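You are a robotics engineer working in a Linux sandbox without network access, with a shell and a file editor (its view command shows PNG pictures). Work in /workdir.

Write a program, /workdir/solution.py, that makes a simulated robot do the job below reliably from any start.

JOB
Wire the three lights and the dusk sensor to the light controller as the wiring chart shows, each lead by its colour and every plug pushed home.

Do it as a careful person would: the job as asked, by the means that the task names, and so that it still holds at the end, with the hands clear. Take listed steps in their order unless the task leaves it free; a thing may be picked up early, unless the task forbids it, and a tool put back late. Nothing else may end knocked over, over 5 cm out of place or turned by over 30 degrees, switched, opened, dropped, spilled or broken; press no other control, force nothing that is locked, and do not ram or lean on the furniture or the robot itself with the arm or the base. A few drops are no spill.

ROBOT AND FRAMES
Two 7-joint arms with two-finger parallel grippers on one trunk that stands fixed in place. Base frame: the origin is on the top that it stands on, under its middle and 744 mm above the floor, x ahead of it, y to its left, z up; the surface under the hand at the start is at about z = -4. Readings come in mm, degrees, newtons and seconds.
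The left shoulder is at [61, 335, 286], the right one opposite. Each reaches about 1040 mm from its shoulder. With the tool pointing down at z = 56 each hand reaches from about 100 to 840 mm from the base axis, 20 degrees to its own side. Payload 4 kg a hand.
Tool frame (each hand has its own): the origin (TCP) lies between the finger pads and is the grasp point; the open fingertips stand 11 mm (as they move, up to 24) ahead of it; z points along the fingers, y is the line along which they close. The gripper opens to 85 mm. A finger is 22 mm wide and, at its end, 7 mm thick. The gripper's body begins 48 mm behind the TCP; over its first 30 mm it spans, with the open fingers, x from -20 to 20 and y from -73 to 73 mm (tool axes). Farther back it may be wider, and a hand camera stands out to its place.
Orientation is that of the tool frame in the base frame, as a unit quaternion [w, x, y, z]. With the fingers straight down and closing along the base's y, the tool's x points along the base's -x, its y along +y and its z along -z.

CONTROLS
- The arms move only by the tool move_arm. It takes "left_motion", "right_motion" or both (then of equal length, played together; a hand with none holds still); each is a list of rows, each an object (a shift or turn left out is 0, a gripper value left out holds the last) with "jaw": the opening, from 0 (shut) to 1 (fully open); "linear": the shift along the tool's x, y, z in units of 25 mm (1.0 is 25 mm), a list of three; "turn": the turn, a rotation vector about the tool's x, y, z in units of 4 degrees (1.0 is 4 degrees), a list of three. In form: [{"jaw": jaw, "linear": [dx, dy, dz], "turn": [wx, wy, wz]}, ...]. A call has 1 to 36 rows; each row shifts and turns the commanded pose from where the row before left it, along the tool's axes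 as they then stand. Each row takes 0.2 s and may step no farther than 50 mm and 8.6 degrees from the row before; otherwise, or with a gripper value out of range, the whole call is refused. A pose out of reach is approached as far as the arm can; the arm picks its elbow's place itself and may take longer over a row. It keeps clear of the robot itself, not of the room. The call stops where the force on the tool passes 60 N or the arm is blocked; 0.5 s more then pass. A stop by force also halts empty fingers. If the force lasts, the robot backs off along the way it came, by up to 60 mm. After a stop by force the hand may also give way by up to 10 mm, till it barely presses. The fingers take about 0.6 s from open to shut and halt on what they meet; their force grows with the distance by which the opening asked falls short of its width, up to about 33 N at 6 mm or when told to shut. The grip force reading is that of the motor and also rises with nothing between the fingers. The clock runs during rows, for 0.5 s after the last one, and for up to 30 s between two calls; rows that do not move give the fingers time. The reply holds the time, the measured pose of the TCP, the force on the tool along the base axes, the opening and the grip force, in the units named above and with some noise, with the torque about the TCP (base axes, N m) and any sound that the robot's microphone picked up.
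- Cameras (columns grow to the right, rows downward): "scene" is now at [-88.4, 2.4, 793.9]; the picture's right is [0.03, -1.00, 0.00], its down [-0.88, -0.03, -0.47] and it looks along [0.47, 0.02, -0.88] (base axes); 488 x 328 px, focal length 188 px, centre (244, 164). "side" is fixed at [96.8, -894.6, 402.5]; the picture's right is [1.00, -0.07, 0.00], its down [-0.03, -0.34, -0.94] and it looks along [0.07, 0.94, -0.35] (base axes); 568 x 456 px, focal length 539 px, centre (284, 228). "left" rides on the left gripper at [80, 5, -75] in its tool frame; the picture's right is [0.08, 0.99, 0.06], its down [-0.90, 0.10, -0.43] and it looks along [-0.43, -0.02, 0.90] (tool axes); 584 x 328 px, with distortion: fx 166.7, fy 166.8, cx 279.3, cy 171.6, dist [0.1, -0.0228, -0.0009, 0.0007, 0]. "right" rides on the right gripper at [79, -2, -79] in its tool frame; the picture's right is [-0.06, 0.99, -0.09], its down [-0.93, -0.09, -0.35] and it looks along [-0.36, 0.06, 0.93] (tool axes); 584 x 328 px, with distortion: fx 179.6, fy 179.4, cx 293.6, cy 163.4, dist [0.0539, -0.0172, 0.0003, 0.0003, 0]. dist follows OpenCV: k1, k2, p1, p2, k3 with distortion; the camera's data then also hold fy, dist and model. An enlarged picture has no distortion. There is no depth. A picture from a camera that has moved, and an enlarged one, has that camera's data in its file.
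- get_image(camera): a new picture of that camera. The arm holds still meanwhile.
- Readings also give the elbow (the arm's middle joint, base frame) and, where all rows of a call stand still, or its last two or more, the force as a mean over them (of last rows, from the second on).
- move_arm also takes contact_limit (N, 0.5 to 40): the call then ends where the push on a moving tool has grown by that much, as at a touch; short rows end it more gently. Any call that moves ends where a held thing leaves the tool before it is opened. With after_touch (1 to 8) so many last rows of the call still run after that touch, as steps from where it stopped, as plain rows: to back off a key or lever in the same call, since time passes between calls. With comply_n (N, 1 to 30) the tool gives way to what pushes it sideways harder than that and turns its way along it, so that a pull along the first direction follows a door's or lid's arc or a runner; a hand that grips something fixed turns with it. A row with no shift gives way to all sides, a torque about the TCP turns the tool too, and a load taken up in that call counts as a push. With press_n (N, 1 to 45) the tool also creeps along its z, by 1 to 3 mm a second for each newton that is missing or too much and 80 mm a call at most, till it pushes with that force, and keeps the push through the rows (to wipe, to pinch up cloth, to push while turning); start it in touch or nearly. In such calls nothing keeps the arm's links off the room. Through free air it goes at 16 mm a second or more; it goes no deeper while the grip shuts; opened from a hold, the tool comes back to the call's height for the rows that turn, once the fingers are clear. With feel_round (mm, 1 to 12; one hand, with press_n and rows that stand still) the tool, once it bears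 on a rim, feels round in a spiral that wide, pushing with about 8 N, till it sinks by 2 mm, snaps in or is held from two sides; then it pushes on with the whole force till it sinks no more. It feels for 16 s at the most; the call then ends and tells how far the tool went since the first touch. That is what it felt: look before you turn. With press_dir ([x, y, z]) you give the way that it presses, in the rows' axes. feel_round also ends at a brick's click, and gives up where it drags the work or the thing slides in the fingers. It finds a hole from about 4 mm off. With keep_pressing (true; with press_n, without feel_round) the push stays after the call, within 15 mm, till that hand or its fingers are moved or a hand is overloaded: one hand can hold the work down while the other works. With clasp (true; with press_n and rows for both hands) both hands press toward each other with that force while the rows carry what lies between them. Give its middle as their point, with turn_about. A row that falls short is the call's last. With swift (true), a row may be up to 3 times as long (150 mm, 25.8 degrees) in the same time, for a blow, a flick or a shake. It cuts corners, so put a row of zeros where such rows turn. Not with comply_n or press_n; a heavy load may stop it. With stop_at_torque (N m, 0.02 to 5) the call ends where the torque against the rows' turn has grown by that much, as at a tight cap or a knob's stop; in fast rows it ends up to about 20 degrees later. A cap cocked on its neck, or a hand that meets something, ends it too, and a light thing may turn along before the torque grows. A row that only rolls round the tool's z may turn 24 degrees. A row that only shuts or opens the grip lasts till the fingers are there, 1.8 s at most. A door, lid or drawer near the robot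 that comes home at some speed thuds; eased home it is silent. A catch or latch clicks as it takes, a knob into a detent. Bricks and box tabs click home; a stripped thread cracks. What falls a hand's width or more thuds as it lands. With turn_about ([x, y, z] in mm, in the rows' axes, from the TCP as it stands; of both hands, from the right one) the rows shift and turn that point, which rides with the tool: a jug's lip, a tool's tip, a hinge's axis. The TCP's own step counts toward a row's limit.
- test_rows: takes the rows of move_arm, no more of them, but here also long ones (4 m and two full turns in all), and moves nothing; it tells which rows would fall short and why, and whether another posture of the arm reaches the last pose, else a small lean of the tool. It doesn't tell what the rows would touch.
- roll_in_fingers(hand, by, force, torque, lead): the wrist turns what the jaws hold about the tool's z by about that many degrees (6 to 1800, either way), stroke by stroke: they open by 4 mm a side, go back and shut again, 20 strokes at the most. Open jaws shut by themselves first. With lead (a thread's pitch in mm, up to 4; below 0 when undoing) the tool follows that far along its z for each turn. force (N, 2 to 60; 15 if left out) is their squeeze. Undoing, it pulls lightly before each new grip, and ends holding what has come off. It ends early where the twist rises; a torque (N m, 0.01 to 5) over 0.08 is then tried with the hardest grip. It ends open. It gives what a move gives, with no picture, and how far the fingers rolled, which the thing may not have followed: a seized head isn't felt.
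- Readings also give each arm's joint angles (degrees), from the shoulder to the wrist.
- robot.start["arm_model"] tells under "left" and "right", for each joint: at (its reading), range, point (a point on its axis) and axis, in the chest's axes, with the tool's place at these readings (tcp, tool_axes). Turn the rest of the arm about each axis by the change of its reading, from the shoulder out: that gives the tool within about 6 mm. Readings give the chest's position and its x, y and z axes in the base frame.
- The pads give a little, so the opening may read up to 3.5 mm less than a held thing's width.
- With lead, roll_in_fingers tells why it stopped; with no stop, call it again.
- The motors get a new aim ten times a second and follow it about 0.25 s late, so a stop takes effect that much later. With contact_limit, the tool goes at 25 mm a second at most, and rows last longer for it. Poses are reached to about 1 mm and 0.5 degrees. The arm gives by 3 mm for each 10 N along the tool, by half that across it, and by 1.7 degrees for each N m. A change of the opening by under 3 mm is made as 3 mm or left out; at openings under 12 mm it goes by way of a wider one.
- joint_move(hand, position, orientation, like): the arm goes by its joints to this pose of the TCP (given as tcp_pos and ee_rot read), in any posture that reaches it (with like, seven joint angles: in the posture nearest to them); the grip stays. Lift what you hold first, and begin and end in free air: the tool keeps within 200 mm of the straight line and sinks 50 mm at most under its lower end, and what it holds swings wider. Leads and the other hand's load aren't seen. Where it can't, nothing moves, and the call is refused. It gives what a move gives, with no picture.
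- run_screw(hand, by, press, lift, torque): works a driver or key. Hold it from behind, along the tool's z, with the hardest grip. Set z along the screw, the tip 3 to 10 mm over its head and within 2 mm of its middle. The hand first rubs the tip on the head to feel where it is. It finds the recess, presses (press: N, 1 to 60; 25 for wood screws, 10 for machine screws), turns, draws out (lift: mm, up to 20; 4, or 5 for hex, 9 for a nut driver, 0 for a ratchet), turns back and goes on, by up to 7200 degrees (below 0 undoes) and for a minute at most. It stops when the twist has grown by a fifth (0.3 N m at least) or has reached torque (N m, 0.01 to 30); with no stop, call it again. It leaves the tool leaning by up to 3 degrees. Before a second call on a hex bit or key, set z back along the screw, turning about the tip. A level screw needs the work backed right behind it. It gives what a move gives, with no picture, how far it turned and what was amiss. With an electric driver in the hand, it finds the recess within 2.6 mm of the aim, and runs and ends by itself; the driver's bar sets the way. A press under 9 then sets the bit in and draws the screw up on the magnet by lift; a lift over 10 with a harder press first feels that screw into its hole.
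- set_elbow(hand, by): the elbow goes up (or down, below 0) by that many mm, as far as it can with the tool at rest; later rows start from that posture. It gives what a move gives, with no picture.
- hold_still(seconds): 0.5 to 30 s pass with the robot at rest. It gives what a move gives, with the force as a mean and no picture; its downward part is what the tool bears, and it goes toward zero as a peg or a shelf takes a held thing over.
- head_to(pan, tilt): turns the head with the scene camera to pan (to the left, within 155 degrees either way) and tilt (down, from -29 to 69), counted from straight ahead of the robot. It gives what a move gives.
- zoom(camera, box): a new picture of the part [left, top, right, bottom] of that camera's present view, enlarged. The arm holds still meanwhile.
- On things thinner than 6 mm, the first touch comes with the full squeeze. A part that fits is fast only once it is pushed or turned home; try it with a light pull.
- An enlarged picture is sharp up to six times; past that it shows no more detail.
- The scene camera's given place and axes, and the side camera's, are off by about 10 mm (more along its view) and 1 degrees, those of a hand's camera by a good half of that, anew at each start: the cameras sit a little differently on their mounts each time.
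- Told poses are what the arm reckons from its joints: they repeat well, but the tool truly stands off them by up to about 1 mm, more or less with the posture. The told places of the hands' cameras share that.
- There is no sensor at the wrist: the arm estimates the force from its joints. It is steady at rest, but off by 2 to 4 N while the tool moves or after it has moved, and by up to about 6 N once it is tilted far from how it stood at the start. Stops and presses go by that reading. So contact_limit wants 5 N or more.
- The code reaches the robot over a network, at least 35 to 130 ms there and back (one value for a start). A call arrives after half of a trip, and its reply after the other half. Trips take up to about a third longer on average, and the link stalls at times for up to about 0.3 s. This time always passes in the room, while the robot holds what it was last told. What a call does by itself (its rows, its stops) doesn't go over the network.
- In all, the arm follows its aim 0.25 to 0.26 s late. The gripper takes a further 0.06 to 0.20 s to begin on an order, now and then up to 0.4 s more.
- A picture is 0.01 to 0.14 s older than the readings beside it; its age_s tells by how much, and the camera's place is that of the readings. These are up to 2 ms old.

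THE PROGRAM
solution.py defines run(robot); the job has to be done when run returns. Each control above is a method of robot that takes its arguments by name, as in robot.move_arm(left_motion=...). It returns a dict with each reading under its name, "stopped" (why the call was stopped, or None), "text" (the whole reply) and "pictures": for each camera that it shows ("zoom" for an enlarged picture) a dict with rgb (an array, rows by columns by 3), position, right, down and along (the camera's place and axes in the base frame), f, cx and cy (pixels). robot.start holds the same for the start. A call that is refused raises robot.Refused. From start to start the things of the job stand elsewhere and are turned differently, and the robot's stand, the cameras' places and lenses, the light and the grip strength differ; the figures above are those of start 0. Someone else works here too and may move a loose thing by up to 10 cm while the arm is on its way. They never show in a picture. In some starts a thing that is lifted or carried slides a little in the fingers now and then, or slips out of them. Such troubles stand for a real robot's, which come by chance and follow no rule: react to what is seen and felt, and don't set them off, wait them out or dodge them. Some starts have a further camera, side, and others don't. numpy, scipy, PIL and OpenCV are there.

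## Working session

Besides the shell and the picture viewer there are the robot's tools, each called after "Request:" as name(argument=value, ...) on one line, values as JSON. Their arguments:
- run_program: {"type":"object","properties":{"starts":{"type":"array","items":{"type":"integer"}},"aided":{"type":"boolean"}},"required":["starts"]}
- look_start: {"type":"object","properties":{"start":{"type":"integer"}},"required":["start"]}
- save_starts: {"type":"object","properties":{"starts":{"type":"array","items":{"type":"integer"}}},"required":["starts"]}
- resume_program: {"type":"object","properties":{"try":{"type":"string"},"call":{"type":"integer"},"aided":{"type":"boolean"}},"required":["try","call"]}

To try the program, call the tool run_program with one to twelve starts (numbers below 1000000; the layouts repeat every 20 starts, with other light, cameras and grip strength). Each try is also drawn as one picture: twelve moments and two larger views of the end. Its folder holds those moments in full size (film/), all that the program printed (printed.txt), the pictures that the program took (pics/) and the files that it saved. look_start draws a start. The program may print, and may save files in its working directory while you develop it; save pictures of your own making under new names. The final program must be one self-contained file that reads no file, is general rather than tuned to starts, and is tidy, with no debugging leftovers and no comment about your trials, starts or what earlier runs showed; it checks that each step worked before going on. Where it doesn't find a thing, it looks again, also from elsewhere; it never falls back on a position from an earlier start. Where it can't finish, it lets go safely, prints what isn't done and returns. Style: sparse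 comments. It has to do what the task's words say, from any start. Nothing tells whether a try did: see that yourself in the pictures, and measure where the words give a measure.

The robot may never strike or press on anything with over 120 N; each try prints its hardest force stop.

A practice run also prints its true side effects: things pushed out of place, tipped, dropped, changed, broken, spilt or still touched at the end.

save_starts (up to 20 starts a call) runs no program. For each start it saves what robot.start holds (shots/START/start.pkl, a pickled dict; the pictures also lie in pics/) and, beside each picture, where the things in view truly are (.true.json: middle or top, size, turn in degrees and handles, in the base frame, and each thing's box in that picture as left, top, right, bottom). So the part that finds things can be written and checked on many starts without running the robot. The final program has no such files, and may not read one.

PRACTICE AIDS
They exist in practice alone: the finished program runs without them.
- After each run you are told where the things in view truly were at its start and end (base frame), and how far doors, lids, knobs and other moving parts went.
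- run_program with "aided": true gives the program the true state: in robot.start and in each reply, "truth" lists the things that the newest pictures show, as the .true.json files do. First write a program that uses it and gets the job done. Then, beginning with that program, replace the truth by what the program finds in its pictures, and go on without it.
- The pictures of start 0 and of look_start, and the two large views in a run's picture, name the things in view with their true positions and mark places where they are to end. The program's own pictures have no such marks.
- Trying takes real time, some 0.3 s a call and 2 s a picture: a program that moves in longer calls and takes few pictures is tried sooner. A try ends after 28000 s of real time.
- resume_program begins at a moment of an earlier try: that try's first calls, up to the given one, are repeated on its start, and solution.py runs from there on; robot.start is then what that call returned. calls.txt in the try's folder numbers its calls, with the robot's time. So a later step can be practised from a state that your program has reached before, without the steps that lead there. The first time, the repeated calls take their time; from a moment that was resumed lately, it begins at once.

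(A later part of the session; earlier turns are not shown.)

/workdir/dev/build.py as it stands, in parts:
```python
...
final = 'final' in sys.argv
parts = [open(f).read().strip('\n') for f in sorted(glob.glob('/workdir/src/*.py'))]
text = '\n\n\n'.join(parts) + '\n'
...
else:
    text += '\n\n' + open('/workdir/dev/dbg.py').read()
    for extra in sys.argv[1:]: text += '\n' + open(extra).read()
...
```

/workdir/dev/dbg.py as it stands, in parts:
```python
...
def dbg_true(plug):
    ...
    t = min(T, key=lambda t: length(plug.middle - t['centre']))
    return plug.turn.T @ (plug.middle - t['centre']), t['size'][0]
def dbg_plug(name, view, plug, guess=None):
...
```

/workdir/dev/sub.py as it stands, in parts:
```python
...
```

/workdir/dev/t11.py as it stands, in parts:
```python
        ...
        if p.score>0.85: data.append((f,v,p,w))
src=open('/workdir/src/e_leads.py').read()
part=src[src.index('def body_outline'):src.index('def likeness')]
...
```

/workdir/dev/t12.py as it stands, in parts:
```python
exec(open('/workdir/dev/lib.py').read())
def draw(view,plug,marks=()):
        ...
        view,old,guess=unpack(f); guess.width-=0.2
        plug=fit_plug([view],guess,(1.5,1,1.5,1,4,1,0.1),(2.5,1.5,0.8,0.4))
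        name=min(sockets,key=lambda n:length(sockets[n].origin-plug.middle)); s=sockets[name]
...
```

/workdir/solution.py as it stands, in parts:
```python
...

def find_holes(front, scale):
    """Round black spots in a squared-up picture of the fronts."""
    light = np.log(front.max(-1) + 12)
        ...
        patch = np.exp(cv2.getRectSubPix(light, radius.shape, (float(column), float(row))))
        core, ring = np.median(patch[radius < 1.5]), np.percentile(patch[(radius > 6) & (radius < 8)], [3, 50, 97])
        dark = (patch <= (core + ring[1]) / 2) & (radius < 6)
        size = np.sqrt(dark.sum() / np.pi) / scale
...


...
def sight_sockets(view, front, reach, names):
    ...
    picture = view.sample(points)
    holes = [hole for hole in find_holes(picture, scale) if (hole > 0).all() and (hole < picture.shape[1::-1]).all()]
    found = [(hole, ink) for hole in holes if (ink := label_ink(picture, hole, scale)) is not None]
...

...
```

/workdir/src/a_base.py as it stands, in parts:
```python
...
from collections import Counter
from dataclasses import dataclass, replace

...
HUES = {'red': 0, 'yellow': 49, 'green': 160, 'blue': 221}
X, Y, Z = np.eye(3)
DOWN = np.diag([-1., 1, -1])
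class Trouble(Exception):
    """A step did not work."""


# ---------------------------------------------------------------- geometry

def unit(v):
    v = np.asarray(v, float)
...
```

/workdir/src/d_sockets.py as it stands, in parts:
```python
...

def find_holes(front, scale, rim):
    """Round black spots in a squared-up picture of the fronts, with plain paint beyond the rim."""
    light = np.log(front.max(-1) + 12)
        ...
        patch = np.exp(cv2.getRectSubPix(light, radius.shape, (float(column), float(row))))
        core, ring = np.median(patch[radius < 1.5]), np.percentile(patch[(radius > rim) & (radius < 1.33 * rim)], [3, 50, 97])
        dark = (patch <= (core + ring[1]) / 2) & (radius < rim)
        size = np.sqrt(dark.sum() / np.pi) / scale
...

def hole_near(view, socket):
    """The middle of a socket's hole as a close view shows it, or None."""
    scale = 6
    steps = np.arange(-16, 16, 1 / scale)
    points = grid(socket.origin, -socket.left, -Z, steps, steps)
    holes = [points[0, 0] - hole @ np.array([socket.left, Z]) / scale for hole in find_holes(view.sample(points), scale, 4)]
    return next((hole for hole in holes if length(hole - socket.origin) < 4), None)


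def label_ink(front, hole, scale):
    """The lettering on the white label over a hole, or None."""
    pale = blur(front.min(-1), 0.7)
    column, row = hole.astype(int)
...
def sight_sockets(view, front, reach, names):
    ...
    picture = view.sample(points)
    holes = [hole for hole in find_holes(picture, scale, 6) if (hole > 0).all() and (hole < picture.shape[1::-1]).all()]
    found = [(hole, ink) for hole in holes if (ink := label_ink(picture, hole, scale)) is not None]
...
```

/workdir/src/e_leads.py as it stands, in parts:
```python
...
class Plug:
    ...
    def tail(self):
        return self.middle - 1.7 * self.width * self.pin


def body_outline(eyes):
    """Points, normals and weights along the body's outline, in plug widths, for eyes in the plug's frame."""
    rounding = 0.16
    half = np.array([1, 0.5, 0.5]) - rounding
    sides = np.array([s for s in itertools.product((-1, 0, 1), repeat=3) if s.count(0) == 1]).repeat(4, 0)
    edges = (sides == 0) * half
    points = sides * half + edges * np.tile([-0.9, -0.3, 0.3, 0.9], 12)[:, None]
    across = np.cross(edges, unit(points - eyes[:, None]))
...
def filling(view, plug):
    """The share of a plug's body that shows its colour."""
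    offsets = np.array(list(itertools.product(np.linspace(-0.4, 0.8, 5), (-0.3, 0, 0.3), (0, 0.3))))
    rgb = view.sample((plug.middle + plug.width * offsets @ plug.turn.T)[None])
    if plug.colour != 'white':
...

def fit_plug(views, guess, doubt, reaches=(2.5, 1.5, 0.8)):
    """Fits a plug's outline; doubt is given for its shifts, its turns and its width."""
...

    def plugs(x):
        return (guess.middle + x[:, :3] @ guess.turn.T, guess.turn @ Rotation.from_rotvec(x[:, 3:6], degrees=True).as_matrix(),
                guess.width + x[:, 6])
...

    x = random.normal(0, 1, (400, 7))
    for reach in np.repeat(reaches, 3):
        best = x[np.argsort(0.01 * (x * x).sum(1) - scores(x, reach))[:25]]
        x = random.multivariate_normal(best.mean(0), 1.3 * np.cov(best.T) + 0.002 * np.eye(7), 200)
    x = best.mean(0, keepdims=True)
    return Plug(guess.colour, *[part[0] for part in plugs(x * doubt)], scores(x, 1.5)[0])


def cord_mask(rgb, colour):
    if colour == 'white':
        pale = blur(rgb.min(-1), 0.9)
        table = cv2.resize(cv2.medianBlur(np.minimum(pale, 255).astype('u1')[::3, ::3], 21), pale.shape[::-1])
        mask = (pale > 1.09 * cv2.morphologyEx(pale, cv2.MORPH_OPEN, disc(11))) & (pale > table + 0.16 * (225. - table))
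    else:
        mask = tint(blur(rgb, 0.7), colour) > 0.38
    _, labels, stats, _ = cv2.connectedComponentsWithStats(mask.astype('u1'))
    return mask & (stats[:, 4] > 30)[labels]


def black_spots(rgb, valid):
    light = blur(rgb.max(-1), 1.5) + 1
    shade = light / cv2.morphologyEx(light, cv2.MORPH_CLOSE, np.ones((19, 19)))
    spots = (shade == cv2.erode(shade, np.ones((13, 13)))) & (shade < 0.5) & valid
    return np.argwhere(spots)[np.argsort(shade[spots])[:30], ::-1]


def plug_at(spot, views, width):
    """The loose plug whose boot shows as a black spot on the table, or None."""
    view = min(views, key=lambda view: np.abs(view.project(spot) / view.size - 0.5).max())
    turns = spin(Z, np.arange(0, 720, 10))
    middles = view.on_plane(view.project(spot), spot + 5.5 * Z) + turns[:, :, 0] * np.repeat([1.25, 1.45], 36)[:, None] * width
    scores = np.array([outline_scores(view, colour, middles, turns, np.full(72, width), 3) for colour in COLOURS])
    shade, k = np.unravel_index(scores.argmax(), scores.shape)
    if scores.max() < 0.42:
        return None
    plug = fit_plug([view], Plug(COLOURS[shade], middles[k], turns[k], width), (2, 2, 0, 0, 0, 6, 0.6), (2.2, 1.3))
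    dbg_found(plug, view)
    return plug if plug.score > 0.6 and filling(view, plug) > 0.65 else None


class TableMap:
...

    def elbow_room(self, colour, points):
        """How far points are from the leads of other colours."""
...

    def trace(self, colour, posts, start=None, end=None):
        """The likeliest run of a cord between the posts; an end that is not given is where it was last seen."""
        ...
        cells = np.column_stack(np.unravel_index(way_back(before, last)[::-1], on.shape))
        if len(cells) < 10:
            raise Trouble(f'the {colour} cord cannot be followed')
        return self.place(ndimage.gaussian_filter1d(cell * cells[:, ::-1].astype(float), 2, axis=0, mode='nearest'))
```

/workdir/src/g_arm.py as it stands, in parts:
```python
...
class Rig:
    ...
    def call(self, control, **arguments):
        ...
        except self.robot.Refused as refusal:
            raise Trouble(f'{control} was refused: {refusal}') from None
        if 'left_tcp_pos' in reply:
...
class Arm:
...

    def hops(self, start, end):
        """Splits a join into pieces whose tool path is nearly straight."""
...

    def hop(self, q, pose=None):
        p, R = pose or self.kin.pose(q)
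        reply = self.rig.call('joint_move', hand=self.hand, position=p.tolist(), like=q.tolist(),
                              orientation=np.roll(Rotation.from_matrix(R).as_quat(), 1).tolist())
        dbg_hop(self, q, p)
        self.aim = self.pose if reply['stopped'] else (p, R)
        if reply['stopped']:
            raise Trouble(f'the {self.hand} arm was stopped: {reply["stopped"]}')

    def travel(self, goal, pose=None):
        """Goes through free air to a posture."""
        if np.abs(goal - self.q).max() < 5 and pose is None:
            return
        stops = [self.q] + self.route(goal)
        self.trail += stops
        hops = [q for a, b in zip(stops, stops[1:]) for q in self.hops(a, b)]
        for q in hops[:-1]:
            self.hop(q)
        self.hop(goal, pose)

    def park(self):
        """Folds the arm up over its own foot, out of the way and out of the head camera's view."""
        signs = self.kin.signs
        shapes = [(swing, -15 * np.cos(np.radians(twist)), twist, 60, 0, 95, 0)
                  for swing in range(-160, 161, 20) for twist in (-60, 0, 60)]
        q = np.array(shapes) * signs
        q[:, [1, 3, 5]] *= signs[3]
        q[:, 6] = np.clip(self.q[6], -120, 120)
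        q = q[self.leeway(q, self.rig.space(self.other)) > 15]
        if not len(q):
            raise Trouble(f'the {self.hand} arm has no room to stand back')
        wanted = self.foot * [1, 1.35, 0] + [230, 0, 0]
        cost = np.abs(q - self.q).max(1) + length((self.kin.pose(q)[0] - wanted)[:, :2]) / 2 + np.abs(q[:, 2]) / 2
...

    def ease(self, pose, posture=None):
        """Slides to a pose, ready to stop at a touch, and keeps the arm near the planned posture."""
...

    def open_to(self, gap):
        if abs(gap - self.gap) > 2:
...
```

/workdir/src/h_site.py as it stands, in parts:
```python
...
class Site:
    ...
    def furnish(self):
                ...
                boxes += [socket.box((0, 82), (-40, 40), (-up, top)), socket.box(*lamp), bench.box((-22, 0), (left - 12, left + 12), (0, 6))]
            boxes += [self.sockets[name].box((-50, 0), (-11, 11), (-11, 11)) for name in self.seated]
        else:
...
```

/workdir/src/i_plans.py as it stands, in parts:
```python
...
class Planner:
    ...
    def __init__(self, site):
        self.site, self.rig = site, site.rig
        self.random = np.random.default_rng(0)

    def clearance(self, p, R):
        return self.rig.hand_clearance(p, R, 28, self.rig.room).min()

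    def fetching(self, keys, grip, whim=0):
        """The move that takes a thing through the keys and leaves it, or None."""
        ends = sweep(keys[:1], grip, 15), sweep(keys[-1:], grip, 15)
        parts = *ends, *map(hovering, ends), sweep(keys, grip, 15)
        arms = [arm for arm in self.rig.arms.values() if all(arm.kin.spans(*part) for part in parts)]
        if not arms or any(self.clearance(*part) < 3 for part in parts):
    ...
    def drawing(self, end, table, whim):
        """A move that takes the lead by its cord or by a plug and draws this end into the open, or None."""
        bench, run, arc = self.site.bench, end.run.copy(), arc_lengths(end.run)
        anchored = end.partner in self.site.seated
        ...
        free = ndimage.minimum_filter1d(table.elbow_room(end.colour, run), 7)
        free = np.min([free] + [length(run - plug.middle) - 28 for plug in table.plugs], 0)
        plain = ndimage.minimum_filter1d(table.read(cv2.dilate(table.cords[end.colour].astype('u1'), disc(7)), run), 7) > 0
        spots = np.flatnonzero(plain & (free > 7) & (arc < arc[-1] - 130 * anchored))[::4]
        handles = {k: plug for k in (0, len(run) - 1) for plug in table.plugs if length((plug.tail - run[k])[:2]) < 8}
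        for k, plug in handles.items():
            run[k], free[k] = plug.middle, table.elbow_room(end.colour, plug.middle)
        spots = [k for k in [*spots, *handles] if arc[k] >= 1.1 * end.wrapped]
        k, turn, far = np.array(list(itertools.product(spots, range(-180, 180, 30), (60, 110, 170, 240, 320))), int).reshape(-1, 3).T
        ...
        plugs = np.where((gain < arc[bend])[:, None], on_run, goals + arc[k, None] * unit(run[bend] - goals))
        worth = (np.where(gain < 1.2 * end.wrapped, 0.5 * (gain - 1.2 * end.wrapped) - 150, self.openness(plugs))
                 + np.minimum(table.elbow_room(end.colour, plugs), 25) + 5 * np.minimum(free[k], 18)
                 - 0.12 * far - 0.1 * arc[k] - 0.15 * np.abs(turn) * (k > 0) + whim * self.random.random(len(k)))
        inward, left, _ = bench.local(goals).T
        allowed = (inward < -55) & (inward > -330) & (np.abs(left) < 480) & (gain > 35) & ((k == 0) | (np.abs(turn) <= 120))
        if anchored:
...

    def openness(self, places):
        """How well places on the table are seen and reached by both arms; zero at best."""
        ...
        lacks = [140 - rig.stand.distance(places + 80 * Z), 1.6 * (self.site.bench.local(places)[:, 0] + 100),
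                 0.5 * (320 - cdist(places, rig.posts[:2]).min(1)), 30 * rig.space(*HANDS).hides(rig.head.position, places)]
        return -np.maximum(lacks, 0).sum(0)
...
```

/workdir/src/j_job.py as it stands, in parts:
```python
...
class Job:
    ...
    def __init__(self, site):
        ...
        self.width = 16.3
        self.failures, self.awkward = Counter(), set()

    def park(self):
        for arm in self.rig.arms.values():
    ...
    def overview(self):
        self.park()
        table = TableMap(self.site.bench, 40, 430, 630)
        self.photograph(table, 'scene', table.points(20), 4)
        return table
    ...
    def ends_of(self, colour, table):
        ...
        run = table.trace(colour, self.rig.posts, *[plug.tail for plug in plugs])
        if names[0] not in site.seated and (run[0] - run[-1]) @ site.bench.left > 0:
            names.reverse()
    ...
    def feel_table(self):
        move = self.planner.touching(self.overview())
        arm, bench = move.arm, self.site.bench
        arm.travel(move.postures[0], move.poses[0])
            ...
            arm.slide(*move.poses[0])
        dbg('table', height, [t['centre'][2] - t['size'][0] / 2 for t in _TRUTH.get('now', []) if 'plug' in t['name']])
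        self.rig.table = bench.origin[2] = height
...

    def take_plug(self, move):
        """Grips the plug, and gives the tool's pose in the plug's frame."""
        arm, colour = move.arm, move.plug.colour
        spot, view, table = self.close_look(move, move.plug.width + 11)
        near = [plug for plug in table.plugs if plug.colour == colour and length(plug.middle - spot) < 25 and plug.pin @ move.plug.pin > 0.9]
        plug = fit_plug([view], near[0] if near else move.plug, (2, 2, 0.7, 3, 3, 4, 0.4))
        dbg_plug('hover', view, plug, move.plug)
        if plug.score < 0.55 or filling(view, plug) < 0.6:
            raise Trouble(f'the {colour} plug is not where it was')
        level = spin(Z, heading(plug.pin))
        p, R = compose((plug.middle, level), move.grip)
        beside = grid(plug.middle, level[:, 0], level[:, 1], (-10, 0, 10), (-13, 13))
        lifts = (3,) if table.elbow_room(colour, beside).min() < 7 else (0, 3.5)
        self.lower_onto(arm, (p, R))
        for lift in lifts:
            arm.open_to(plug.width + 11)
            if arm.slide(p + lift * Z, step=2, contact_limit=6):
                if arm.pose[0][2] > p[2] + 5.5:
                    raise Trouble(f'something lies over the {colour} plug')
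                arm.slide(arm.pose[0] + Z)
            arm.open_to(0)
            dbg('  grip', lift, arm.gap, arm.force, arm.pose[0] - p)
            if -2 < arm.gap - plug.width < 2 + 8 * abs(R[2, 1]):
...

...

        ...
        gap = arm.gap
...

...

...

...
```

```bash
cd /workdir && cat > /tmp/e2.py <<'EOF'
import sys,re; sys.path.insert(0,'/workdir/dev')
from sub import sub
D='/workdir/src/d_sockets.py'; E='/workdir/src/e_leads.py'; A='/workdir/src/a_base.py'
sub(D,'''def find_holes(front, scale, rim):
    """Round black spots in a squared-up picture of the fronts, with plain paint beyond the rim."""''','''def find_holes(front, scale):
    """Round black spots in a squared-up picture of the fronts."""''')
sub(D,'patch[(radius > rim) & (radius < 1.33 * rim)]','patch[(radius > 6) & (radius < 8)]')
sub(D,'/ 2) & (radius < rim)','/ 2) & (radius < 6)')
sub(D,'find_holes(picture, scale, 6) if','find_holes(picture, scale) if')
s=open(D).read()
s=s[:s.index('def hole_near')]+'''def hole_near(view, socket):
    """The middle of a socket's hole, set right by a close view if that shows its rim."""
    steps = np.arange(-3, 3, 0.15)
    middles = grid(socket.origin, socket.left, Z, steps, steps).reshape(-1, 1, 3)
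    spokes = spin(socket.inward, np.arange(0, 360, 15)) @ Z
    light = np.log([view.sample(middles + radius * spokes).max(-1) + 12 for radius in np.arange(2, 3.7, 0.15)])
    scores = np.tanh(light[3:] - light[:-3]).mean(-1).max(0)
    dbg('  hole', scores.max(), socket.local(middles[scores.argmax(), 0]))
    return middles[scores.argmax(), 0] if scores.max() > 0.45 and socket.local(view.position)[0] < -40 else socket.origin


'''+s[s.index('def label_ink'):]
open(D,'w').write(s)
sub(A,"X, Y, Z = np.eye(3)","""CHANNELS = {'red': (1, -1, 0), 'yellow': (0, 1, -1), 'blue': (-1, 0, 1), 'white': (0, 0, 1), 'black': (-0.5, 0, -0.5)}
X, Y, Z = np.eye(3)""")
sub(E,'''        return self.middle - 1.7 * self.width * self.pin
''','''        return self.middle - 1.7 * self.width * self.pin

    def varied(self, x):
        """Middles, turns and widths for rows of shifts, turns and growth."""
        return (self.middle + x[..., :3] @ self.turn.T, self.turn @ Rotation.from_rotvec(x[..., 3:6], degrees=True).as_matrix(),
                self.width + x[..., 6])

    def at(self, points):
        return self.middle + self.width * np.asarray(points) @ self.turn.T
''')
sub(E,"view.sample((plug.middle + plug.width * offsets @ plug.turn.T)[None])","view.sample(plug.at([offsets]))")
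sub(E,"offsets = np.array(list(itertools.product(np.linspace(-0.4, 0.8, 5), (-0.3, 0, 0.3), (0, 0.3))))","offsets = list(itertools.product(np.linspace(-0.4, 0.8, 5), (-0.3, 0, 0.3), (0, 0.3)))")
sub(E,"def fit_plug(views, guess","def fit_plug(view, guess")
s=open(E).read()
s=s[:s.index('''
    def plugs(x):''')]+'''    x = random.normal(0, 1, (400, 7))
    for reach in np.repeat(reaches, 3):
        best = x[np.argsort(0.01 * (x * x).sum(1) - outline_scores(view, guess.colour, *guess.varied(x * doubt), reach))[:25]]
        x = random.multivariate_normal(best.mean(0), 1.3 * np.cov(best.T) + 0.002 * np.eye(7), 200)
    x = best.mean(0) * doubt
    return Plug(guess.colour, *guess.varied(x), outline_scores(view, guess.colour, *guess.varied(x[None]), 1.5)[0])


def nearest_edges(view, plug, reach):
    """Points of a plug's outline, and the pixel, direction and clearness of the edge that is seen next to each."""
    eye = (view.position - plug.middle) @ plug.turn / plug.width
    steps, parts = np.arange(-reach, reach, 0.05)[:, None] / plug.width, []
    for outline, shade in [(body_outline, plug.colour), (boot_outline, 'black')]:
        points, normals, weights = outline(eye[None])
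        points, normals = points[weights > 0], normals[weights > 0]
        profiles = view.sample(plug.at(points[:, None] + steps * normals[:, None])) @ CHANNELS[shade]
        drops = np.maximum(-ndimage.gaussian_filter1d(profiles, 3, order=1, mode='nearest'), 0)
        edges, beyond = (view.project(plug.at(points + (steps[drops.argmax(1)] + out) * normals)) for out in (0, 0.1))
        parts.append((points, edges, unit(beyond - edges), np.tanh(drops.max(1) / 5)))
    return map(np.concatenate, zip(*parts))


def measure_plug(view, guess, doubt):
    """Fits a plug in a close view, and then draws the outline onto the edges."""
    plug, x = fit_plug(view, guess, 2 * np.array(doubt)), np.zeros(7)
    blurred = 0.3 * view.focal[0] / length(plug.middle - view.position)

    def misses(x):
        pixels = view.project(Plug(guess.colour, *guess.varied(x * doubt)).at(points))
        return np.append(clearness * ((pixels - edges) * outward).sum(1) / blurred, x)

    for reach in (2, 1.5, 1, 0.7):
        points, edges, outward, clearness = nearest_edges(view, plug, reach)
        x = least_squares(misses, x, loss='soft_l1').x
        plug = Plug(guess.colour, *guess.varied(x * doubt), plug.score)
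    return plug


'''+s[s.index('def cord_mask'):]
s=s.replace('fit_plug([view]','fit_plug(view')
open(E,'w').write(s)
EOF
python3 /tmp/e2.py; cat > dev/t13.py <<'EOF'
import sys
a=sys.argv[:]; sys.argv[0]='x'
exec(open('/workdir/dev/t12.py').read())
L=[]
dbg=lambda *a:L.append(a)
for run,w in [('012_start203',15.1),('012_start202',17),('012_start220',14.85)]:
    bench,sockets,*_=unpack(glob.glob(f'runs/{run}/*site.pkl')[0])
    for f in sorted(glob.glob(f'runs/{run}/*held.pkl'))[:9]:
        view,old,guess=unpack(f); guess.width=w
        t=time.time(); plug=measure_plug(view,guess,(0.8,0.8,0.8,3,2,1,0.15)); t=time.time()-t
        name=min(sockets,key=lambda n:length(sockets[n].origin-plug.middle)); s=sockets[name]
        h=hole_near(view,s)
        print(f[-18:-13],name,round(plug.score,2),guess.turn.T@(plug.middle-guess.middle),Rotation.from_matrix(guess.turn.T @ plug.turn).as_rotvec(degrees=True),round(plug.width-guess.width,2),'hole %.2f'%L[-1][1],L[-1][2][1:])
        dbg_image(f[-18:-13],draw(view,plug,[(s.origin,(255,0,0)),(h,(0,255,0))]))
print(t)
flush(9,.8)
EOF
python3 dev/t13.py
```

```text
d0096 A 0.92 [-0.1  0.2 -1.4] [ 0.2 -2.  -0. ] -0.07 hole 0.74 [ 0.1 -0.1]
d0147 B 0.91 [-0.4 -0.3 -0.8] [-1.5 -2.2 -0.6] 0.01 hole 0.94 [-0.  -0.1]
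d0196 SPOT 0.94 [-0.3  0.1 -1.1] [ 0.2 -1.5 -0.2] -0.02 hole 0.94 [0.  0.9]
d0247 SENSOR 0.9 [-0.2 -0.1 -1.4] [-0.7 -1.6 -0.7] -0.04 hole 0.93 [0.3 1.2]
d0255 SENSOR 0.91 [-0.2  0.  -0.7] [-0.8 -0.9 -0.5] -0.04 hole 0.93 [0. 1.]
d0276 SENSOR 0.87 [-0.1 -0.1 -0.2] [-0.4 -1.  -0.5] -0.02 hole 0.04 [-1.8  1.9]
d0322 C 0.92 [ 0.   0.1 -1.2] [ 0.2 -3.3 -0. ] -0.15 hole 0.73 [0.1 0. ]
d0419 D 0.91 [ 0.1  0.3 -1.4] [ 0.1 -6.4  0.2] -0.21 hole 0.63 [-0.2 -0.1]
d0464 SENSOR 0.88 [-0.2 -0.2 -0.9] [-0.7 -1.9  0.2] -0.08 hole 0.90 [-0.3  1. ]
d0095 C 0.92 [ 0.1 -0.5  0.3] [-4.6 -0.2 -0.4] -0.01 hole 0.05 [-0.7 -1.2]
d0139 B 0.92 [-0.5 -0.7 -0.7] [ 0.1 -3.2 -0.1] -0.0 hole 0.82 [-0.1 -0.1]
d0181 D 0.97 [ 0.  -0.2 -0.3] [-0.7 -1.8  0.1] -0.03 hole 0.34 [-0.4  1.2]
d0282 STEP 0.91 [0.1 0.5 0.2] [ 4.7 -0.9  1.2] -0.02 hole 0.43 [-0.9  0. ]
d0326 SPOT 0.89 [-0.3 -0.6  0.4] [-2.9  0.3 -0.2] 0.2 hole 0.52 [0.3 0.6]
d0458 POST 0.86 [-0.4 -0.7 -0.4] [-0.3 -1.7  0.1] 0.03 hole 0.88 [-1.3  0.4]
d0518 A 0.9 [-0.1 -0.2 -0.4] [-1.5 -1.4 -0.5] -0.03 hole 0.74 [-0.6  0.4]
d0089 SPOT 0.9 [-0.   0.  -0.4] [ 0.2 -2.7  0.6] -0.05 hole 0.67 [0.  0.8]
d0226 SENSOR 0.89 [-0.3 -0.1 -1.1] [ 0.  -1.2 -0.1] -0.07 hole 0.91 [0.3 1. ]
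d0306 A 0.94 [ 0.5 -1.   0.4] [ 0.8 -1.6 -0.9] -0.09 hole 0.49 [-0.2 -0.1]
d0343 POST 0.9 [-0.2 -0.5 -1. ] [ 1.3 -1.  -0.6] -0.06 hole 0.89 [0.  0.3]
d0385 D 0.9 [ 0.4 -0.  -0.1] [-0.  -5.   0.3] -0.15 hole 0.90 [0.1 0.4]
d0465 STEP 0.9 [ 0.  -0.7 -1. ] [-0.  -0.8 -0.5] -0.15 hole 0.59 [-0.1  0.4]
d0511 B 0.98 [ 0.5  0.1 -0.7] [-0.5  3.5  0.1] -0.26 hole 0.11 [-0.5  2.8]
d0556 C 0.88 [ 0.  -0.1 -0.8] [-0.2 -1.4  0. ] -0.12 hole 0.90 [0. 0.]
0.08492708206176758
```

View /workdir/dev/m.png

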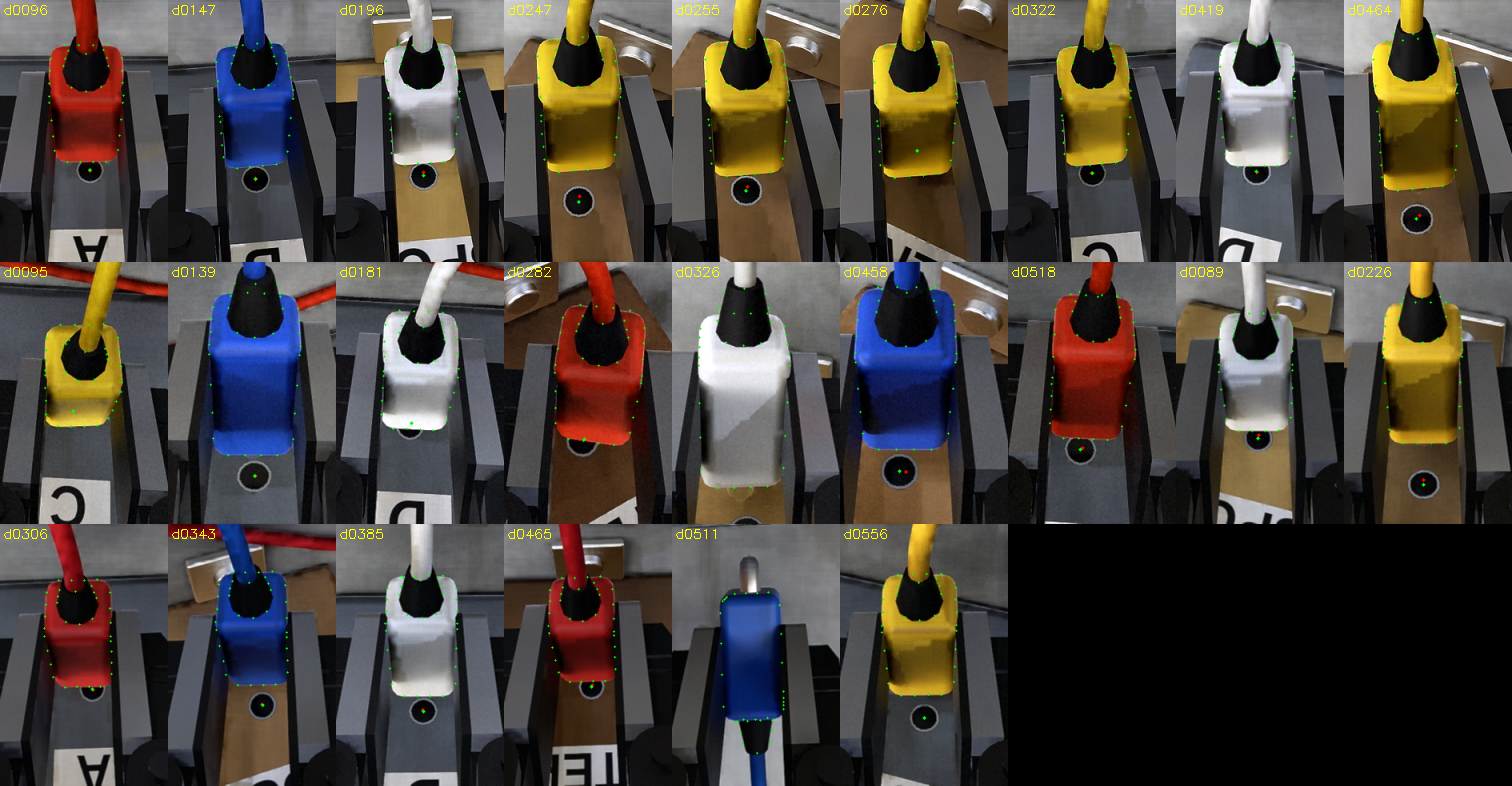

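```bash
cd /workdir && cat > /tmp/e3.py <<'EOF'
import sys,re; sys.path.insert(0,'/workdir/dev')
from sub import sub
def between(f,a,b,new):
    s=open(f).read(); i=s.index(a); j=s.index(b,i) if b else len(s); open(f,'w').write(s[:i]+new+s[j:])
E,G,H,I,J=[f'/workdir/src/{n}.py' for n in ('e_leads','g_arm','h_site','i_plans','j_job')]
sub(E,"plug.score > 0.6 and filling","plug.score > (0.72 if plug.colour == 'white' else 0.6) and filling")
sub(E,'''        if len(cells) < 10:
            raise Trouble(f'the {colour} cord cannot be followed')
''','')
between(E,'    def elbow_room','    def trace','''    def distance(self, colours, points):
        """How far points are from the leads of these colours."""
        bare = ~np.any([self.cords[colour] for colour in colours], 0)
        return self.read(cv2.distanceTransform(bare.astype('u1'), cv2.DIST_L2, 3), points)

    def elbow_room(self, colour, points):
        return self.distance(set(COLOURS) - {colour}, points)

''')
sub(H,"box((-50, 0), (-11, 11), (-11, 11))","box((-65, 0), (-11, 11), (-11, 11))")
between(G,'    def ease(','    def open_to','''    def ease(self, pose):
        """Slides to a pose, ready to stop at a touch."""
        if stopped := self.slide(*pose, contact_limit=13):
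            raise Trouble(f'the {self.hand} hand was stopped: {stopped}')
        dbg_ease(self, pose, None)
        if length(self.force) > 17 or length(self.pose[0] - pose[0]) > 12 or angle_between(self.pose[1], pose[1]) > 6:
            self.aim = self.pose
            raise Trouble(f'the {self.hand} hand is held back')

    def gets_through(self, poses):
        """Whether the arm, picking its own postures, is likely to pass these poses freely."""
        q, space = self.q, self.rig.space(self.other)
        for pose in poses:
            options = self.kin.postures(*pose, 2, -30)
            if not len(options) or length(options - q).min() > 55:
                return False
            q = options[length(options - q).argmin()]
            if self.kin.slack(q) < 8 or self.link_clearance(q, hand_balls(*pose, 30), space) < 25:
                return False
        return True

    def follow(self, poses, postures):
        """Carries what the fingers hold through poses, going back to the planned postures where that matters."""
        least = 0.6 * self.gap - 0.8
        for k, (pose, posture) in enumerate(zip(poses, postures)):
            self.ease(pose)
            if self.gap < least:
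                raise Trouble('the lead slipped out of the fingers')
            if 16 < np.abs(self.q - posture).max() < 70 and not self.gets_through(poses[k + 1:]):
                dbg('  resync', self.q, posture)
                with suppress(Refusal):
                    self.hop(posture, pose)

''')
sub(G,"raise Trouble(f'{control} was refused","raise Refusal(f'{control} was refused")
A='/workdir/src/a_base.py'
sub(A,'''    """A step did not work."""
''','''    """A step did not work."""


class Refusal(Trouble):
    """The robot would not make a move."""
''')
sub(A,"from dataclasses","from contextlib import suppress\nfrom dataclasses")
between(G,'    def hops(','    def park','''    def hop(self, q, pose=None):
        p, R = pose or self.kin.pose(q)
        reply = self.rig.call('joint_move', hand=self.hand, position=p.tolist(), like=q.tolist(),
                              orientation=np.roll(Rotation.from_matrix(R).as_quat(), 1).tolist())
        dbg_hop(self, q, p)
        self.aim = self.pose if reply['stopped'] else (p, R)
        if reply['stopped']:
            raise Trouble(f'the {self.hand} arm was stopped: {reply["stopped"]}')

    def join(self, start, end, pose=None):
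        """Goes straight from one posture to another, in pieces that the robot accepts and does not bend."""
        p = self.kin.pose(joint_line(start, end))[0]
        if len(p) < 8:
            return self.hop(end, pose)
        if length(p - np.linspace(p[0], p[-1], len(p))).max() < 140 and p[:, 2].min() > min(p[0, 2], p[-1, 2]) - 30:
            with suppress(Refusal):
                return self.hop(end, pose)
            dbg('  refused', start, end)
        self.join(start, (start + end) / 2)
        return self.join((start + end) / 2, end, pose)

    def travel(self, goal, pose=None):
        """Goes through free air to a posture."""
        if np.abs(goal - self.q).max() < 5 and pose is None:
            return
        stops = [self.q] + self.route(goal)
        self.trail += stops
        for start, end in zip(stops, stops[1:-1]):
            self.join(start, end)
        self.join(stops[-2], goal, pose)

''')
# planner
sub(I,'''        self.random = np.random.default_rng(0)

    def clearance(self, p, R):
        return self.rig.hand_clearance(p, R, 28, self.rig.room).min()
''','''        self.random = np.random.default_rng(0)
        self.litter = []

    def avoid(self, plugs):
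        self.litter = [(plug.middle, plug.turn.T, plug.width * np.array([1.2, 0.5, 0.5]) - 4) for plug in plugs]

    def clearance(self, p, R):
        room = self.rig.room
        return self.rig.hand_clearance(p, R, 28, Space(room.balls, room.boxes + self.litter)).min()
''')
sub(I,'''        free = np.min([free] + [length(run - plug.middle) - 28 for plug in table.plugs], 0)
        plain = ndimage.minimum_filter1d(table.read(cv2.dilate(table.cords[end.colour].astype('u1'), disc(7)), run), 7) > 0
''','''        free = np.min([free] + [length(run - plug.middle) - 32 for plug in table.plugs], 0)
        plain = ndimage.maximum_filter1d(table.distance([end.colour], run), 7) < 4
''')
sub(I,"length((plug.tail - run[k])[:2]) < 8","length(plug.middle - run[k]) < 8")
sub(I,'''        for k, plug in handles.items():
            run[k], free[k] = plug.middle, table.elbow_room(end.colour, plug.middle)
''','''        for k in handles:
            free[k] = table.elbow_room(end.colour, run[k]) - 6
''')
sub(I,"end.run.copy()","end.run")
sub(I,'''self.openness(plugs))
                 + np.minimum(table.elbow_room(end.colour, plugs), 25) + 5 * np.minimum(free[k], 18)
                 - 0.12 * far - 0.1 * arc[k] - 0.15 * np.abs(turn) * (k > 0) + whim * self.random.random(len(k)))''','''self.openness(plugs, whim))
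                 + 1.5 * np.minimum(table.elbow_room(end.colour, plugs), 35) + 5 * np.minimum(free[k], 18)
                 - 0.15 * length(plugs - self.site.sockets[end.socket].at(-130)) - 0.15 * far - 0.15 * arc[k]
                 - 0.25 * np.abs(turn) * (k > 0) + whim * self.random.random(len(k)))''')
sub(I,"(inward < -55)","(inward < -70)")
sub(I,"def openness(self, places):","def openness(self, places, whim):")
sub(I,'''                 0.5 * (320 - cdist(places, rig.posts[:2]).min(1)), 30 * rig.space(*HANDS).hides(rig.head.position, places)]''','''                 (0.35 + whim / 300) * (320 - cdist(places, rig.posts[:2]).min(1)),
                 30 * rig.space(*HANDS).hides(rig.head.position, places)]''')
# job
sub(J,'''        self.failures, self.awkward = Counter(), set()''','''        self.efforts, self.awkward, self.drawn = Counter(), set(), None''')
sub(J,'''        if names[0] not in site.seated and''','''        bodies = [plug.at(np.linspace(0, -1.5, 8)[:, None] * X) for plug in plugs]
        run = np.vstack([*bodies[:1], run, *[body[::-1] for body in bodies[1:]]])
        if len(run) < 9:
            raise Trouble(f'the {colour} cord cannot be followed')
        if names[0] not in site.seated and''')
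sub(J,'''                self.park()
                dbg_state''','''                self.park()
                table.plugs = [end.plug for end in ends if end.plug]
                dbg_state''')
sub(J,'''        move = self.planner.touching(self.overview())
''','''        table = self.overview()
        self.width = np.median([plug.width - 0.3 for plug in table.plugs] + [self.width])
        move = self.planner.touching(table)
''')
sub(J,"dbg('table', height,","dbg('table', height, 'width', self.width,")
between(J,'    def take_plug','    def take_cord','''    def take_plug(self, move):
        """Grips the plug, and gives the tool's pose in the plug's frame."""
        arm, colour, lean = move.arm, move.plug.colour, abs(move.grip[1][2, 1])
        spot, view, table = self.close_look(move, self.width + 12)
        near = [plug for plug in table.plugs if plug.colour == colour and length(plug.middle - spot) < 25 and plug.pin @ move.plug.pin > 0.8]
        guess = replace(near[0] if near else move.plug, width=self.width)
        flat = table.elbow_room(colour, guess.at(np.linspace(-2, 1.5, 8)[:, None] * X)).min() > 9
        plug = measure_plug(view, guess, (1.5, 1.5, 0.5, 1, 1, 3, 0.5) if flat else (2, 2, 2, 6, 5, 3, 0.15))
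        dbg_plug('hover', view, plug, move.plug)
        if plug.score < 0.55 or filling(view, plug) < 0.6:
            raise Trouble(f'the {colour} plug is not where it was')
        self.width = plug.width if flat else self.width
        left = unit(np.cross(Z, plug.pin))
        p, R = compose((plug.middle, np.column_stack([plug.pin, left, np.cross(plug.pin, left)])), move.grip)
        crowded = table.elbow_room(colour, grid(plug.middle, plug.pin, left, (-12, 0, 10), (-13, 13))).min() < 7
        opening = self.width + 7.5 + 14 * lean
        arm.open_to(opening)
        self.lower_onto(arm, (p, R))
        for lift in (max(self.rig.table + 3 + plug.width / 2 - plug.middle[2], 0),) if crowded else (0, 3.5):
            arm.open_to(opening)
            if arm.slide(p + lift * Z, step=2, contact_limit=6):
                if arm.pose[0][2] > p[2] + 5.5:
                    raise Trouble(f'something lies over the {colour} plug')
                arm.slide(arm.pose[0] + Z)
            arm.open_to(0)
            dbg('  grip', lift, arm.gap, arm.force, arm.pose[0] - p)
            if -2 < arm.gap - self.width < 2.3 + 8 * lean:
                return compose(inverse(plug.pose), arm.pose)
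        raise Trouble(f'the {colour} plug was not gripped well')

''')
sub(J,"if not 1 < arm.gap < 6.5","if not 0.6 < arm.gap < 6.5")
between(J,'    def carry(','    def set_down','''    def sight_grip(self, arm, end, grip):
        """The tool's pose in the frame of the held plug, and the socket's hole, as the hand's camera sees them."""
        socket, (p, R) = self.site.sockets[end.socket], inverse(grip)
        pin, left = unit(R[:, 0] * [1, 0, 1]), Y * np.sign(R[1, 1])
        guess = Plug(end.colour, *compose(arm.pose, (p * [1, 0, 1], np.column_stack([pin, left, np.cross(pin, left)]))), self.width)
        view = self.rig.true(self.rig.look(arm.hand, np.vstack([around(guess.middle, 32), around(socket.origin, 9)])))
        for spread in (1, 3):
            plug = measure_plug(view, guess, (0.8 * spread, 0.7, 0.8 * spread, 3, 2 * spread, 1, 0.15))
            dbg_plug('held', view, plug, guess)
            if plug.score > 0.68:
                return compose(inverse(plug.pose), arm.pose), hole_near(view, socket)
        raise Trouble(f'the {end.colour} plug sits badly in the fingers')

    def push_home(self, arm, seat, inward, feel):
        """Pushes, giving way sideways, till the plug has snapped in and bears on the front; tells whether it does."""
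        rig, calm = self.rig, arm.force
        snaps, limit, way = rig.heard.count('snap'), 45, (inward @ seat[1]).tolist()
        arm.slide(seat[0] - 10 * inward, step=4, contact_limit=8)
        if feel:
            arm.rows([{}] * 3, press_n=15, press_dir=way, feel_round=4)
        for _ in range(24):
            force = arm.force - calm
            push, short = -force @ inward, (seat[0] - arm.pose[0]) @ inward
            dbg('  push', push, 'short', short, 'F', force + push * inward, 'turn', angle_between(seat[1], arm.pose[1]))
            if rig.heard.count('snap') > snaps:
                limit = min(limit, push + 5)
            if push > limit or push > 13 and short > 0.52 * self.width or short < -5:
                break
            aside = force + push * inward
            give = unit(aside) * np.clip(0.6 * (length(aside) - 1.5), 0, 3)
            if arm.slide(arm.aim[0] + 3.5 * inward + give, seat[1] @ arm.pose[1].T @ arm.aim[1], step=2.5):
                arm.rows([{}] * 12, press_n=float(np.clip(limit, 10, 45)), press_dir=way)
                break
        short = (seat[0] - arm.pose[0]) @ inward
        dbg('  pushed', push, 'short', short, 'snap', rig.heard.count('snap') - snaps, 'off', (arm.pose[0] - seat[0]) @ np.array([np.cross(Z, inward), Z]).T)
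        arm.slide(*arm.pose, step=8)
        return short < 3 if rig.heard.count('snap') > snaps else abs(short) < 0.5

    def insert(self, end, move, grip):
        arm, inward = move.arm, self.site.sockets[end.socket].inward
        gate, turn = compose(move.poses[-1], inverse(move.grip))
        for feel in (False, True, True):
            arm.ease(compose((gate - 7 * turn[:, 2], turn), grip))
            grip, hole = self.sight_grip(arm, end, grip)
            home = Plug(end.colour, hole - self.width * inward, turn, self.width)
            seat = compose(home.pose, grip)
            if self.planner.clearance(*seat) < -1 or angle_between(grip[1], move.grip[1]) > 20:
                raise Trouble(f'the {end.colour} plug has slid too far in the fingers')
            arm.ease((seat[0] - 17 * inward, seat[1]))
            if self.push_home(arm, seat, inward, feel):
                self.site.seated[end.socket] = home
                return
            for _ in range(8):
                if (seat[0] - arm.pose[0]) @ inward < 14:
                    arm.slide(arm.aim[0] - 7 * inward, step=4)
        raise Trouble(f'the {end.colour} plug does not go into {end.socket}')

''')
between(J,'    def let_go','    def check_seat','''    def let_go(self, arm):
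        """Opens the fingers and draws them off by the way that has most room."""
        arm.open_to(self.width + 11)
        p, R = arm.pose
        rise = self.rig.table + 100 - p[2]
        if rise > 5:
            upright = unit(Z - R[:, 1] * R[2, 1])
            ways = [np.linspace(p, p + max(rise, 30) * spin(R[:, 1], lean) @ upright, 6)[1:] for lean in (0, -15, 15, -30, 30)]
            arm.slide(max(ways, key=lambda way: min(self.planner.clearance(way, R), 12))[-1], R, contact_limit=15)

    def plug_in(self, end, move):
        self.awkward.add(end.socket)
        grip = self.take_plug(move)
        if self.efforts[end.socket] % 3 < 2:
            self.awkward.remove(end.socket)
        try:
            move.arm.follow(move.poses[2:], move.postures[2:-1])
            self.insert(end, move, grip)
        except Trouble:
            if move.arm.gap > 2:
                attempt(self.set_down, move)
            raise
        print(f'{end.colour} is in {end.socket}')

    def draw_out(self, end, move):
        if move.plug:
            self.take_plug(move)
        else:
            self.take_cord(move, end.colour)
        self.awkward.discard(end.socket)
        self.drawn = end.socket
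        move.arm.follow(move.poses[2:-1], move.postures[2:-2])
        move.arm.slide(move.poses[-2][0] - 6 * Z, move.poses[-2][1], step=4, contact_limit=7)

    def precedence(self, end, ends, table):
        """A lead that is begun comes first, then one that lies on top and buries no plug; of its ends, the one that pulls."""
        site = self.site
        names, others = site.chart[end.colour], [other for other in ends if other.colour != end.colour]
        places = [site.sockets[name].local(other.run[0]) for name in names for other in others]
        buried = sum(inward > -130 and abs(left) < 65 for inward, left, _ in places)
        breaks = end.run[table.distance([end.colour], end.run) > 1.5]
        covered = sum((table.distance([colour], breaks) < 1).any() for colour in {other.colour for other in others})
        lead = 4 * (end.partner in site.seated or self.drawn in names) - buried - covered - 0.7 * sum(self.efforts[name] for name in names)
        pull = length(site.sockets[end.socket].origin - end.run[-1]) - length(end.run[0] - end.run[-1])
        dbg('  rank', end.colour, end.socket, buried, covered, lead, pull)
        return lead, end.colour, pull + 150 * (end.socket == self.drawn)

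    def advance(self):
        """Makes one move."""
        table = self.overview()
        ends = self.loose_ends(table)
        for end in sorted(ends, key=lambda end: self.precedence(end, ends, table), reverse=True):
            whim = 30 * min(self.efforts[end.socket], 4)
            self.planner.avoid(plug for plug in table.plugs if plug is not end.plug)
            direct = end.plug and not end.wrapped and end.socket not in self.awkward and self.planner.plugging(end, whim)
            self.planner.avoid(plug for plug in table.plugs if plug.colour != end.colour)
            move = direct or self.planner.drawing(end, table, whim)
            dbg('try', end.colour, end.socket, 'plug' if direct else 'draw', dbg_move(move))
            if move:
                attempt(self.plug_in if direct else self.draw_out, end, move)
                self.efforts[end.socket] += end.socket not in self.site.seated
                self.let_go(move.arm)
                self.site.furnish()
                return
        self.awkward.clear()
        raise Trouble('no move was found')

''')
sub(J,"plug = fit_plug([view], home, (2, 1, 0.3, 4, 1, 1, 0.2))","plug = measure_plug(view, home, (1.5, 0.7, 0.2, 2, 0.5, 0.5, 0.2))")
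sub('/workdir/dev/dbg.py',"return plug.turn.T @ (plug.middle - t['centre']), t['size'][0]","return plug.turn.T @ (plug.middle - t['centre']), round(t['size'][2] / 3.3, 1), t.get('tilt'), int(round(np.degrees(np.arccos(plug.pin[2]))))")
EOF
python3 /tmp/e3.py && cat >> dev/sub.py <<'EOF'
def between(f,a,b,new):
    s=open(f).read(); i=s.index(a); j=s.index(b,i) if b else len(s); open(f,'w').write(s[:i]+new+s[j:])
A,B,C,D,E,F,G,H,I,J=sorted(__import__('glob').glob('/workdir/src/*.py'))
EOF
python3 dev/build.py && python3 dev/t6.py 'runs/01[012]*/*site.pkl' | cut -c1-330
cat > dev/log.sh <<'EOF'
#!/bin/bash
# compact view of a try's log
grep -v -e ' words ' -e 'None \[.stops so far: [0-9]*.\]' -e ' sight ' -e ' strips ' -e '^chart' -e "{'A'" -e '   push ' -e '> move_arm stopped.*force on the tool changed' -e '   hover .*score \(0.[89]\|1\)' -e '   held .*score \(0.[89]\|1\)' -e '   grip ' -e ' try .* draw [lr]' -e 'heard: snap' -e ' ends ' -e ' bench ' -e '   rank ' -e '   hole 0.[6-9]' -e ' resync ' -e ' is in ' -e '   seat .*score \(0.[6-9]\|1\)' /workdir/runs/$1/log.txt | cut -c1-${2:-170}
EOF
```

```text
1922 lines
010_start200 A:r t25 l8 r-8 c56 n12 h89 | STEP:-(P l t0F l-0 r0) | POST:r t25 l0 r15 c46 n11 h85 | B:l t25 l-8 r8 c104 n15 h90 | C:r t25 l0 r0 c50 n15 h113 | SENSOR:-(C l t0F l6 r-0) | D:l t25 l0 r0 c22 n13 h87 | SPOT:l t25 l0 r-15 c59 n11 h85 4 [175.6 -19.   30.1]
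010_start216 STEP:l t25 l0 r0 c22 n11 h91 | A:?(C l t0 l0 r0 c) | POST:-(P l t30 l0 r0 ) | B:?(C l t0 l6 r-0 ) | C:l t14 l8 r-8 c86 n13 h92 | SENSOR:?(C l t0 l0 r0 c) | D:l t4 l-8 r8 c137 n13 h92 | SPOT:-(C l t0 l-6 r0 ) 3 [ 211.3 -185.8   30.1]
011_start201 A:-(P r t0 l24 r0 ) | STEP:?(P r t0 l24 r0 ) | B:?(C r t0F l-0 r0) | POST:?(C r t0 l-6 r0 ) | SENSOR:l t4 l-8 r-7 c169 n15 h88 | C:?(C r t0 l-6 r0 ) | SPOT:r t25 l0 r0 c22 n11 h89 | D:-(C r t0 l-6 r0 ) 3 [176.8 168.1  29.1]
011_start205 STEP:r t34 l0 r15 c64 n12 h84 | A:l t25 l0 r15 c38 n12 h99 | POST:- W288(C l t0 l0 r0 c) | B:- W275(C r t0 l6 r-0 ) | SENSOR:l t25 l0 r-30 c96 n14 h79 | C:r t34 l0 r0 c66 n16 h108 | D:l t25 l0 r0 c19 n11 h85 | SPOT:-(C r t0 l0 r0 c) 4 [162.6  36.   27.6]
011_start207 A:r t14 l0 r15 c79 n15 h87 | STEP:l t25 l0 r-15 c50 n8 h89 | B:-(P r t-15 l-8 r) | POST:l t25 l0 r0 c51 n16 h92 | SENSOR:r t14 l0 r-45 c86 n12 h74 | C:l t14 l0 r-30 c67 n15 h82 | SPOT:r t25F l-0 r15 c112 n15 h87 | D:-(P l t0 l-24 r-) 3 [241.9 336.9  30.1]
011_start209 A:-(C r t0 l-6 r0 ) | STEP:?(C r t0 l6 r-0 ) | POST:-(P r t15 l0 r0 ) | B:-(C l t0F l6 r-0) | SENSOR:l t14 l0 r0 c52 n11 h91 | C:-(P l t-15F l0 r) | SPOT:l t25 l0 r0 c35 n12 h91 | D:-(C l t0 l0 r0 c) 3 [146.   87.6  31.6]
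011_start211 A:l t14F l8 r-8 c148 n15 h91 | STEP:r t25 l-8 r8 c68 n11 h93 | POST:?(C l t0F l-0 r0) | B:?(C l t0 l6 r-0 ) | C:l t25 l0 r0 c32 n15 h88 | SENSOR:l t14 l-8 r-22 c211 n12 h81 | D:l t25 l0 r-15 c34 n13 h86 | SPOT:?(C l t0 l0 r0 c) 3 [ 184.9 -174.6   25.6]
011_start213 A:r t14 l0 r0 c47 n11 h85 | STEP:?(C r t0 l-6 r0 ) | B:r t34 l0 r15 c52 n15 h84 | POST:?(C r t0F l-6 r0) | SENSOR:l t14 l0 r0 c40 n11 h86 | C:?(C r t0F l-6 r0) | SPOT:-(P l t0 l24 r0 ) | D:r t34 l8 r7 c133 n14 h109 3 [223.7 215.8  27.1]
011_start214 A:r t14 l0 r0 c64 n13 h89 | STEP:l t25 l0 r-15 c57 n11 h87 | B:r t14 l-8 r8 c106 n20 h138 | POST:l t25 l0 r0 c53 n15 h90 | SENSOR:r t4 l8 r-23 c142 n23 h210 | C:r t25 l0 r30 c84 n11 h82 | SPOT:-(C r t0F l-6 r0) | D:-(P l t-15 l-8 r) 4 [180.9 235.5  28.1]
011_start217 STEP:-(P r t0 l-16 r0) | A:?(C l t0F l6 r-0) | POST:- W315 NODRAW | B:? W196(C l t0 l6 r-0 ) | C:r t25 l0 r-30 c57 n23 h212 | SENSOR:-(C r t0 l-6 r0 ) | D:l t14 l0 r-15 c42 n13 h98 | SPOT:?(C l t0 l0 r0 c) 3 [ 100.6 -167.7   32.6]
011_start218 A:r t25 l0 r0 c29 n11 h83 | STEP:?(C r t0 l-6 r0 ) | B:l t25 l0 r15 c72 n18 h173 | POST:r t25 l0 r45 c144 n14 h148 | SENSOR:l t25 l0 r-15 c53 n12 h82 | C:r t25 l0 r-15 c51 n18 h232 | SPOT:l t25 l0 r0 c41 n11 h84 | D:-(C r t0 l6 r-0 ) 4 [163.2  86.5  25.6]
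012_start202 A:r t25 l0 r15 c41 n12 h87 | STEP:-(C r t0 l6 r-0 ) | POST:-(P r t0 l24 r0 ) | B:l t14 l0 r15 c55 n15 h87 | SENSOR:l t14 l0 r0 c33 n8 h90 | C:r t34 l8 r-8 c99 n12 h92 | SPOT:-(P l t-15F l0 r) | D:r t25 l0 r0 c24 n11 h89 3 [227.3 154.2  28.1]
012_start203 A:r t25 l0 r0 c21 n11 h88 | STEP:r t25 l8 r-8 c96 n9 h91 | POST:r t25 l0 r30 c101 n12 h81 | B:l t25 l8 r-8 c63 n11 h90 | SENSOR:l t25 l0 r-30 c80 n12 h79 | C:-(C l t0 l6 r-0 ) | D:l t25 l0 r0 c22 n13 h87 | SPOT:l t25 l0 r-15 c56 n11 h84 4 [178.8 -51.9  30.6]
012_start220 A:r t25 l8 r-8 c57 n12 h89 | STEP:-(P l t0F l-0 r0) | POST:r t25 l0 r15 c44 n11 h84 | B:?(C l t0 l0 r0 c) | C:r t25 l0 r0 c46 n17 h113 | SENSOR:-(C l t0F l6 r-0) | D:l t25 l0 r0 c22 n13 h86 | SPOT:l t25 l0 r-15 c63 n11 h84 3 [176.1 -18.9  30.1]
```

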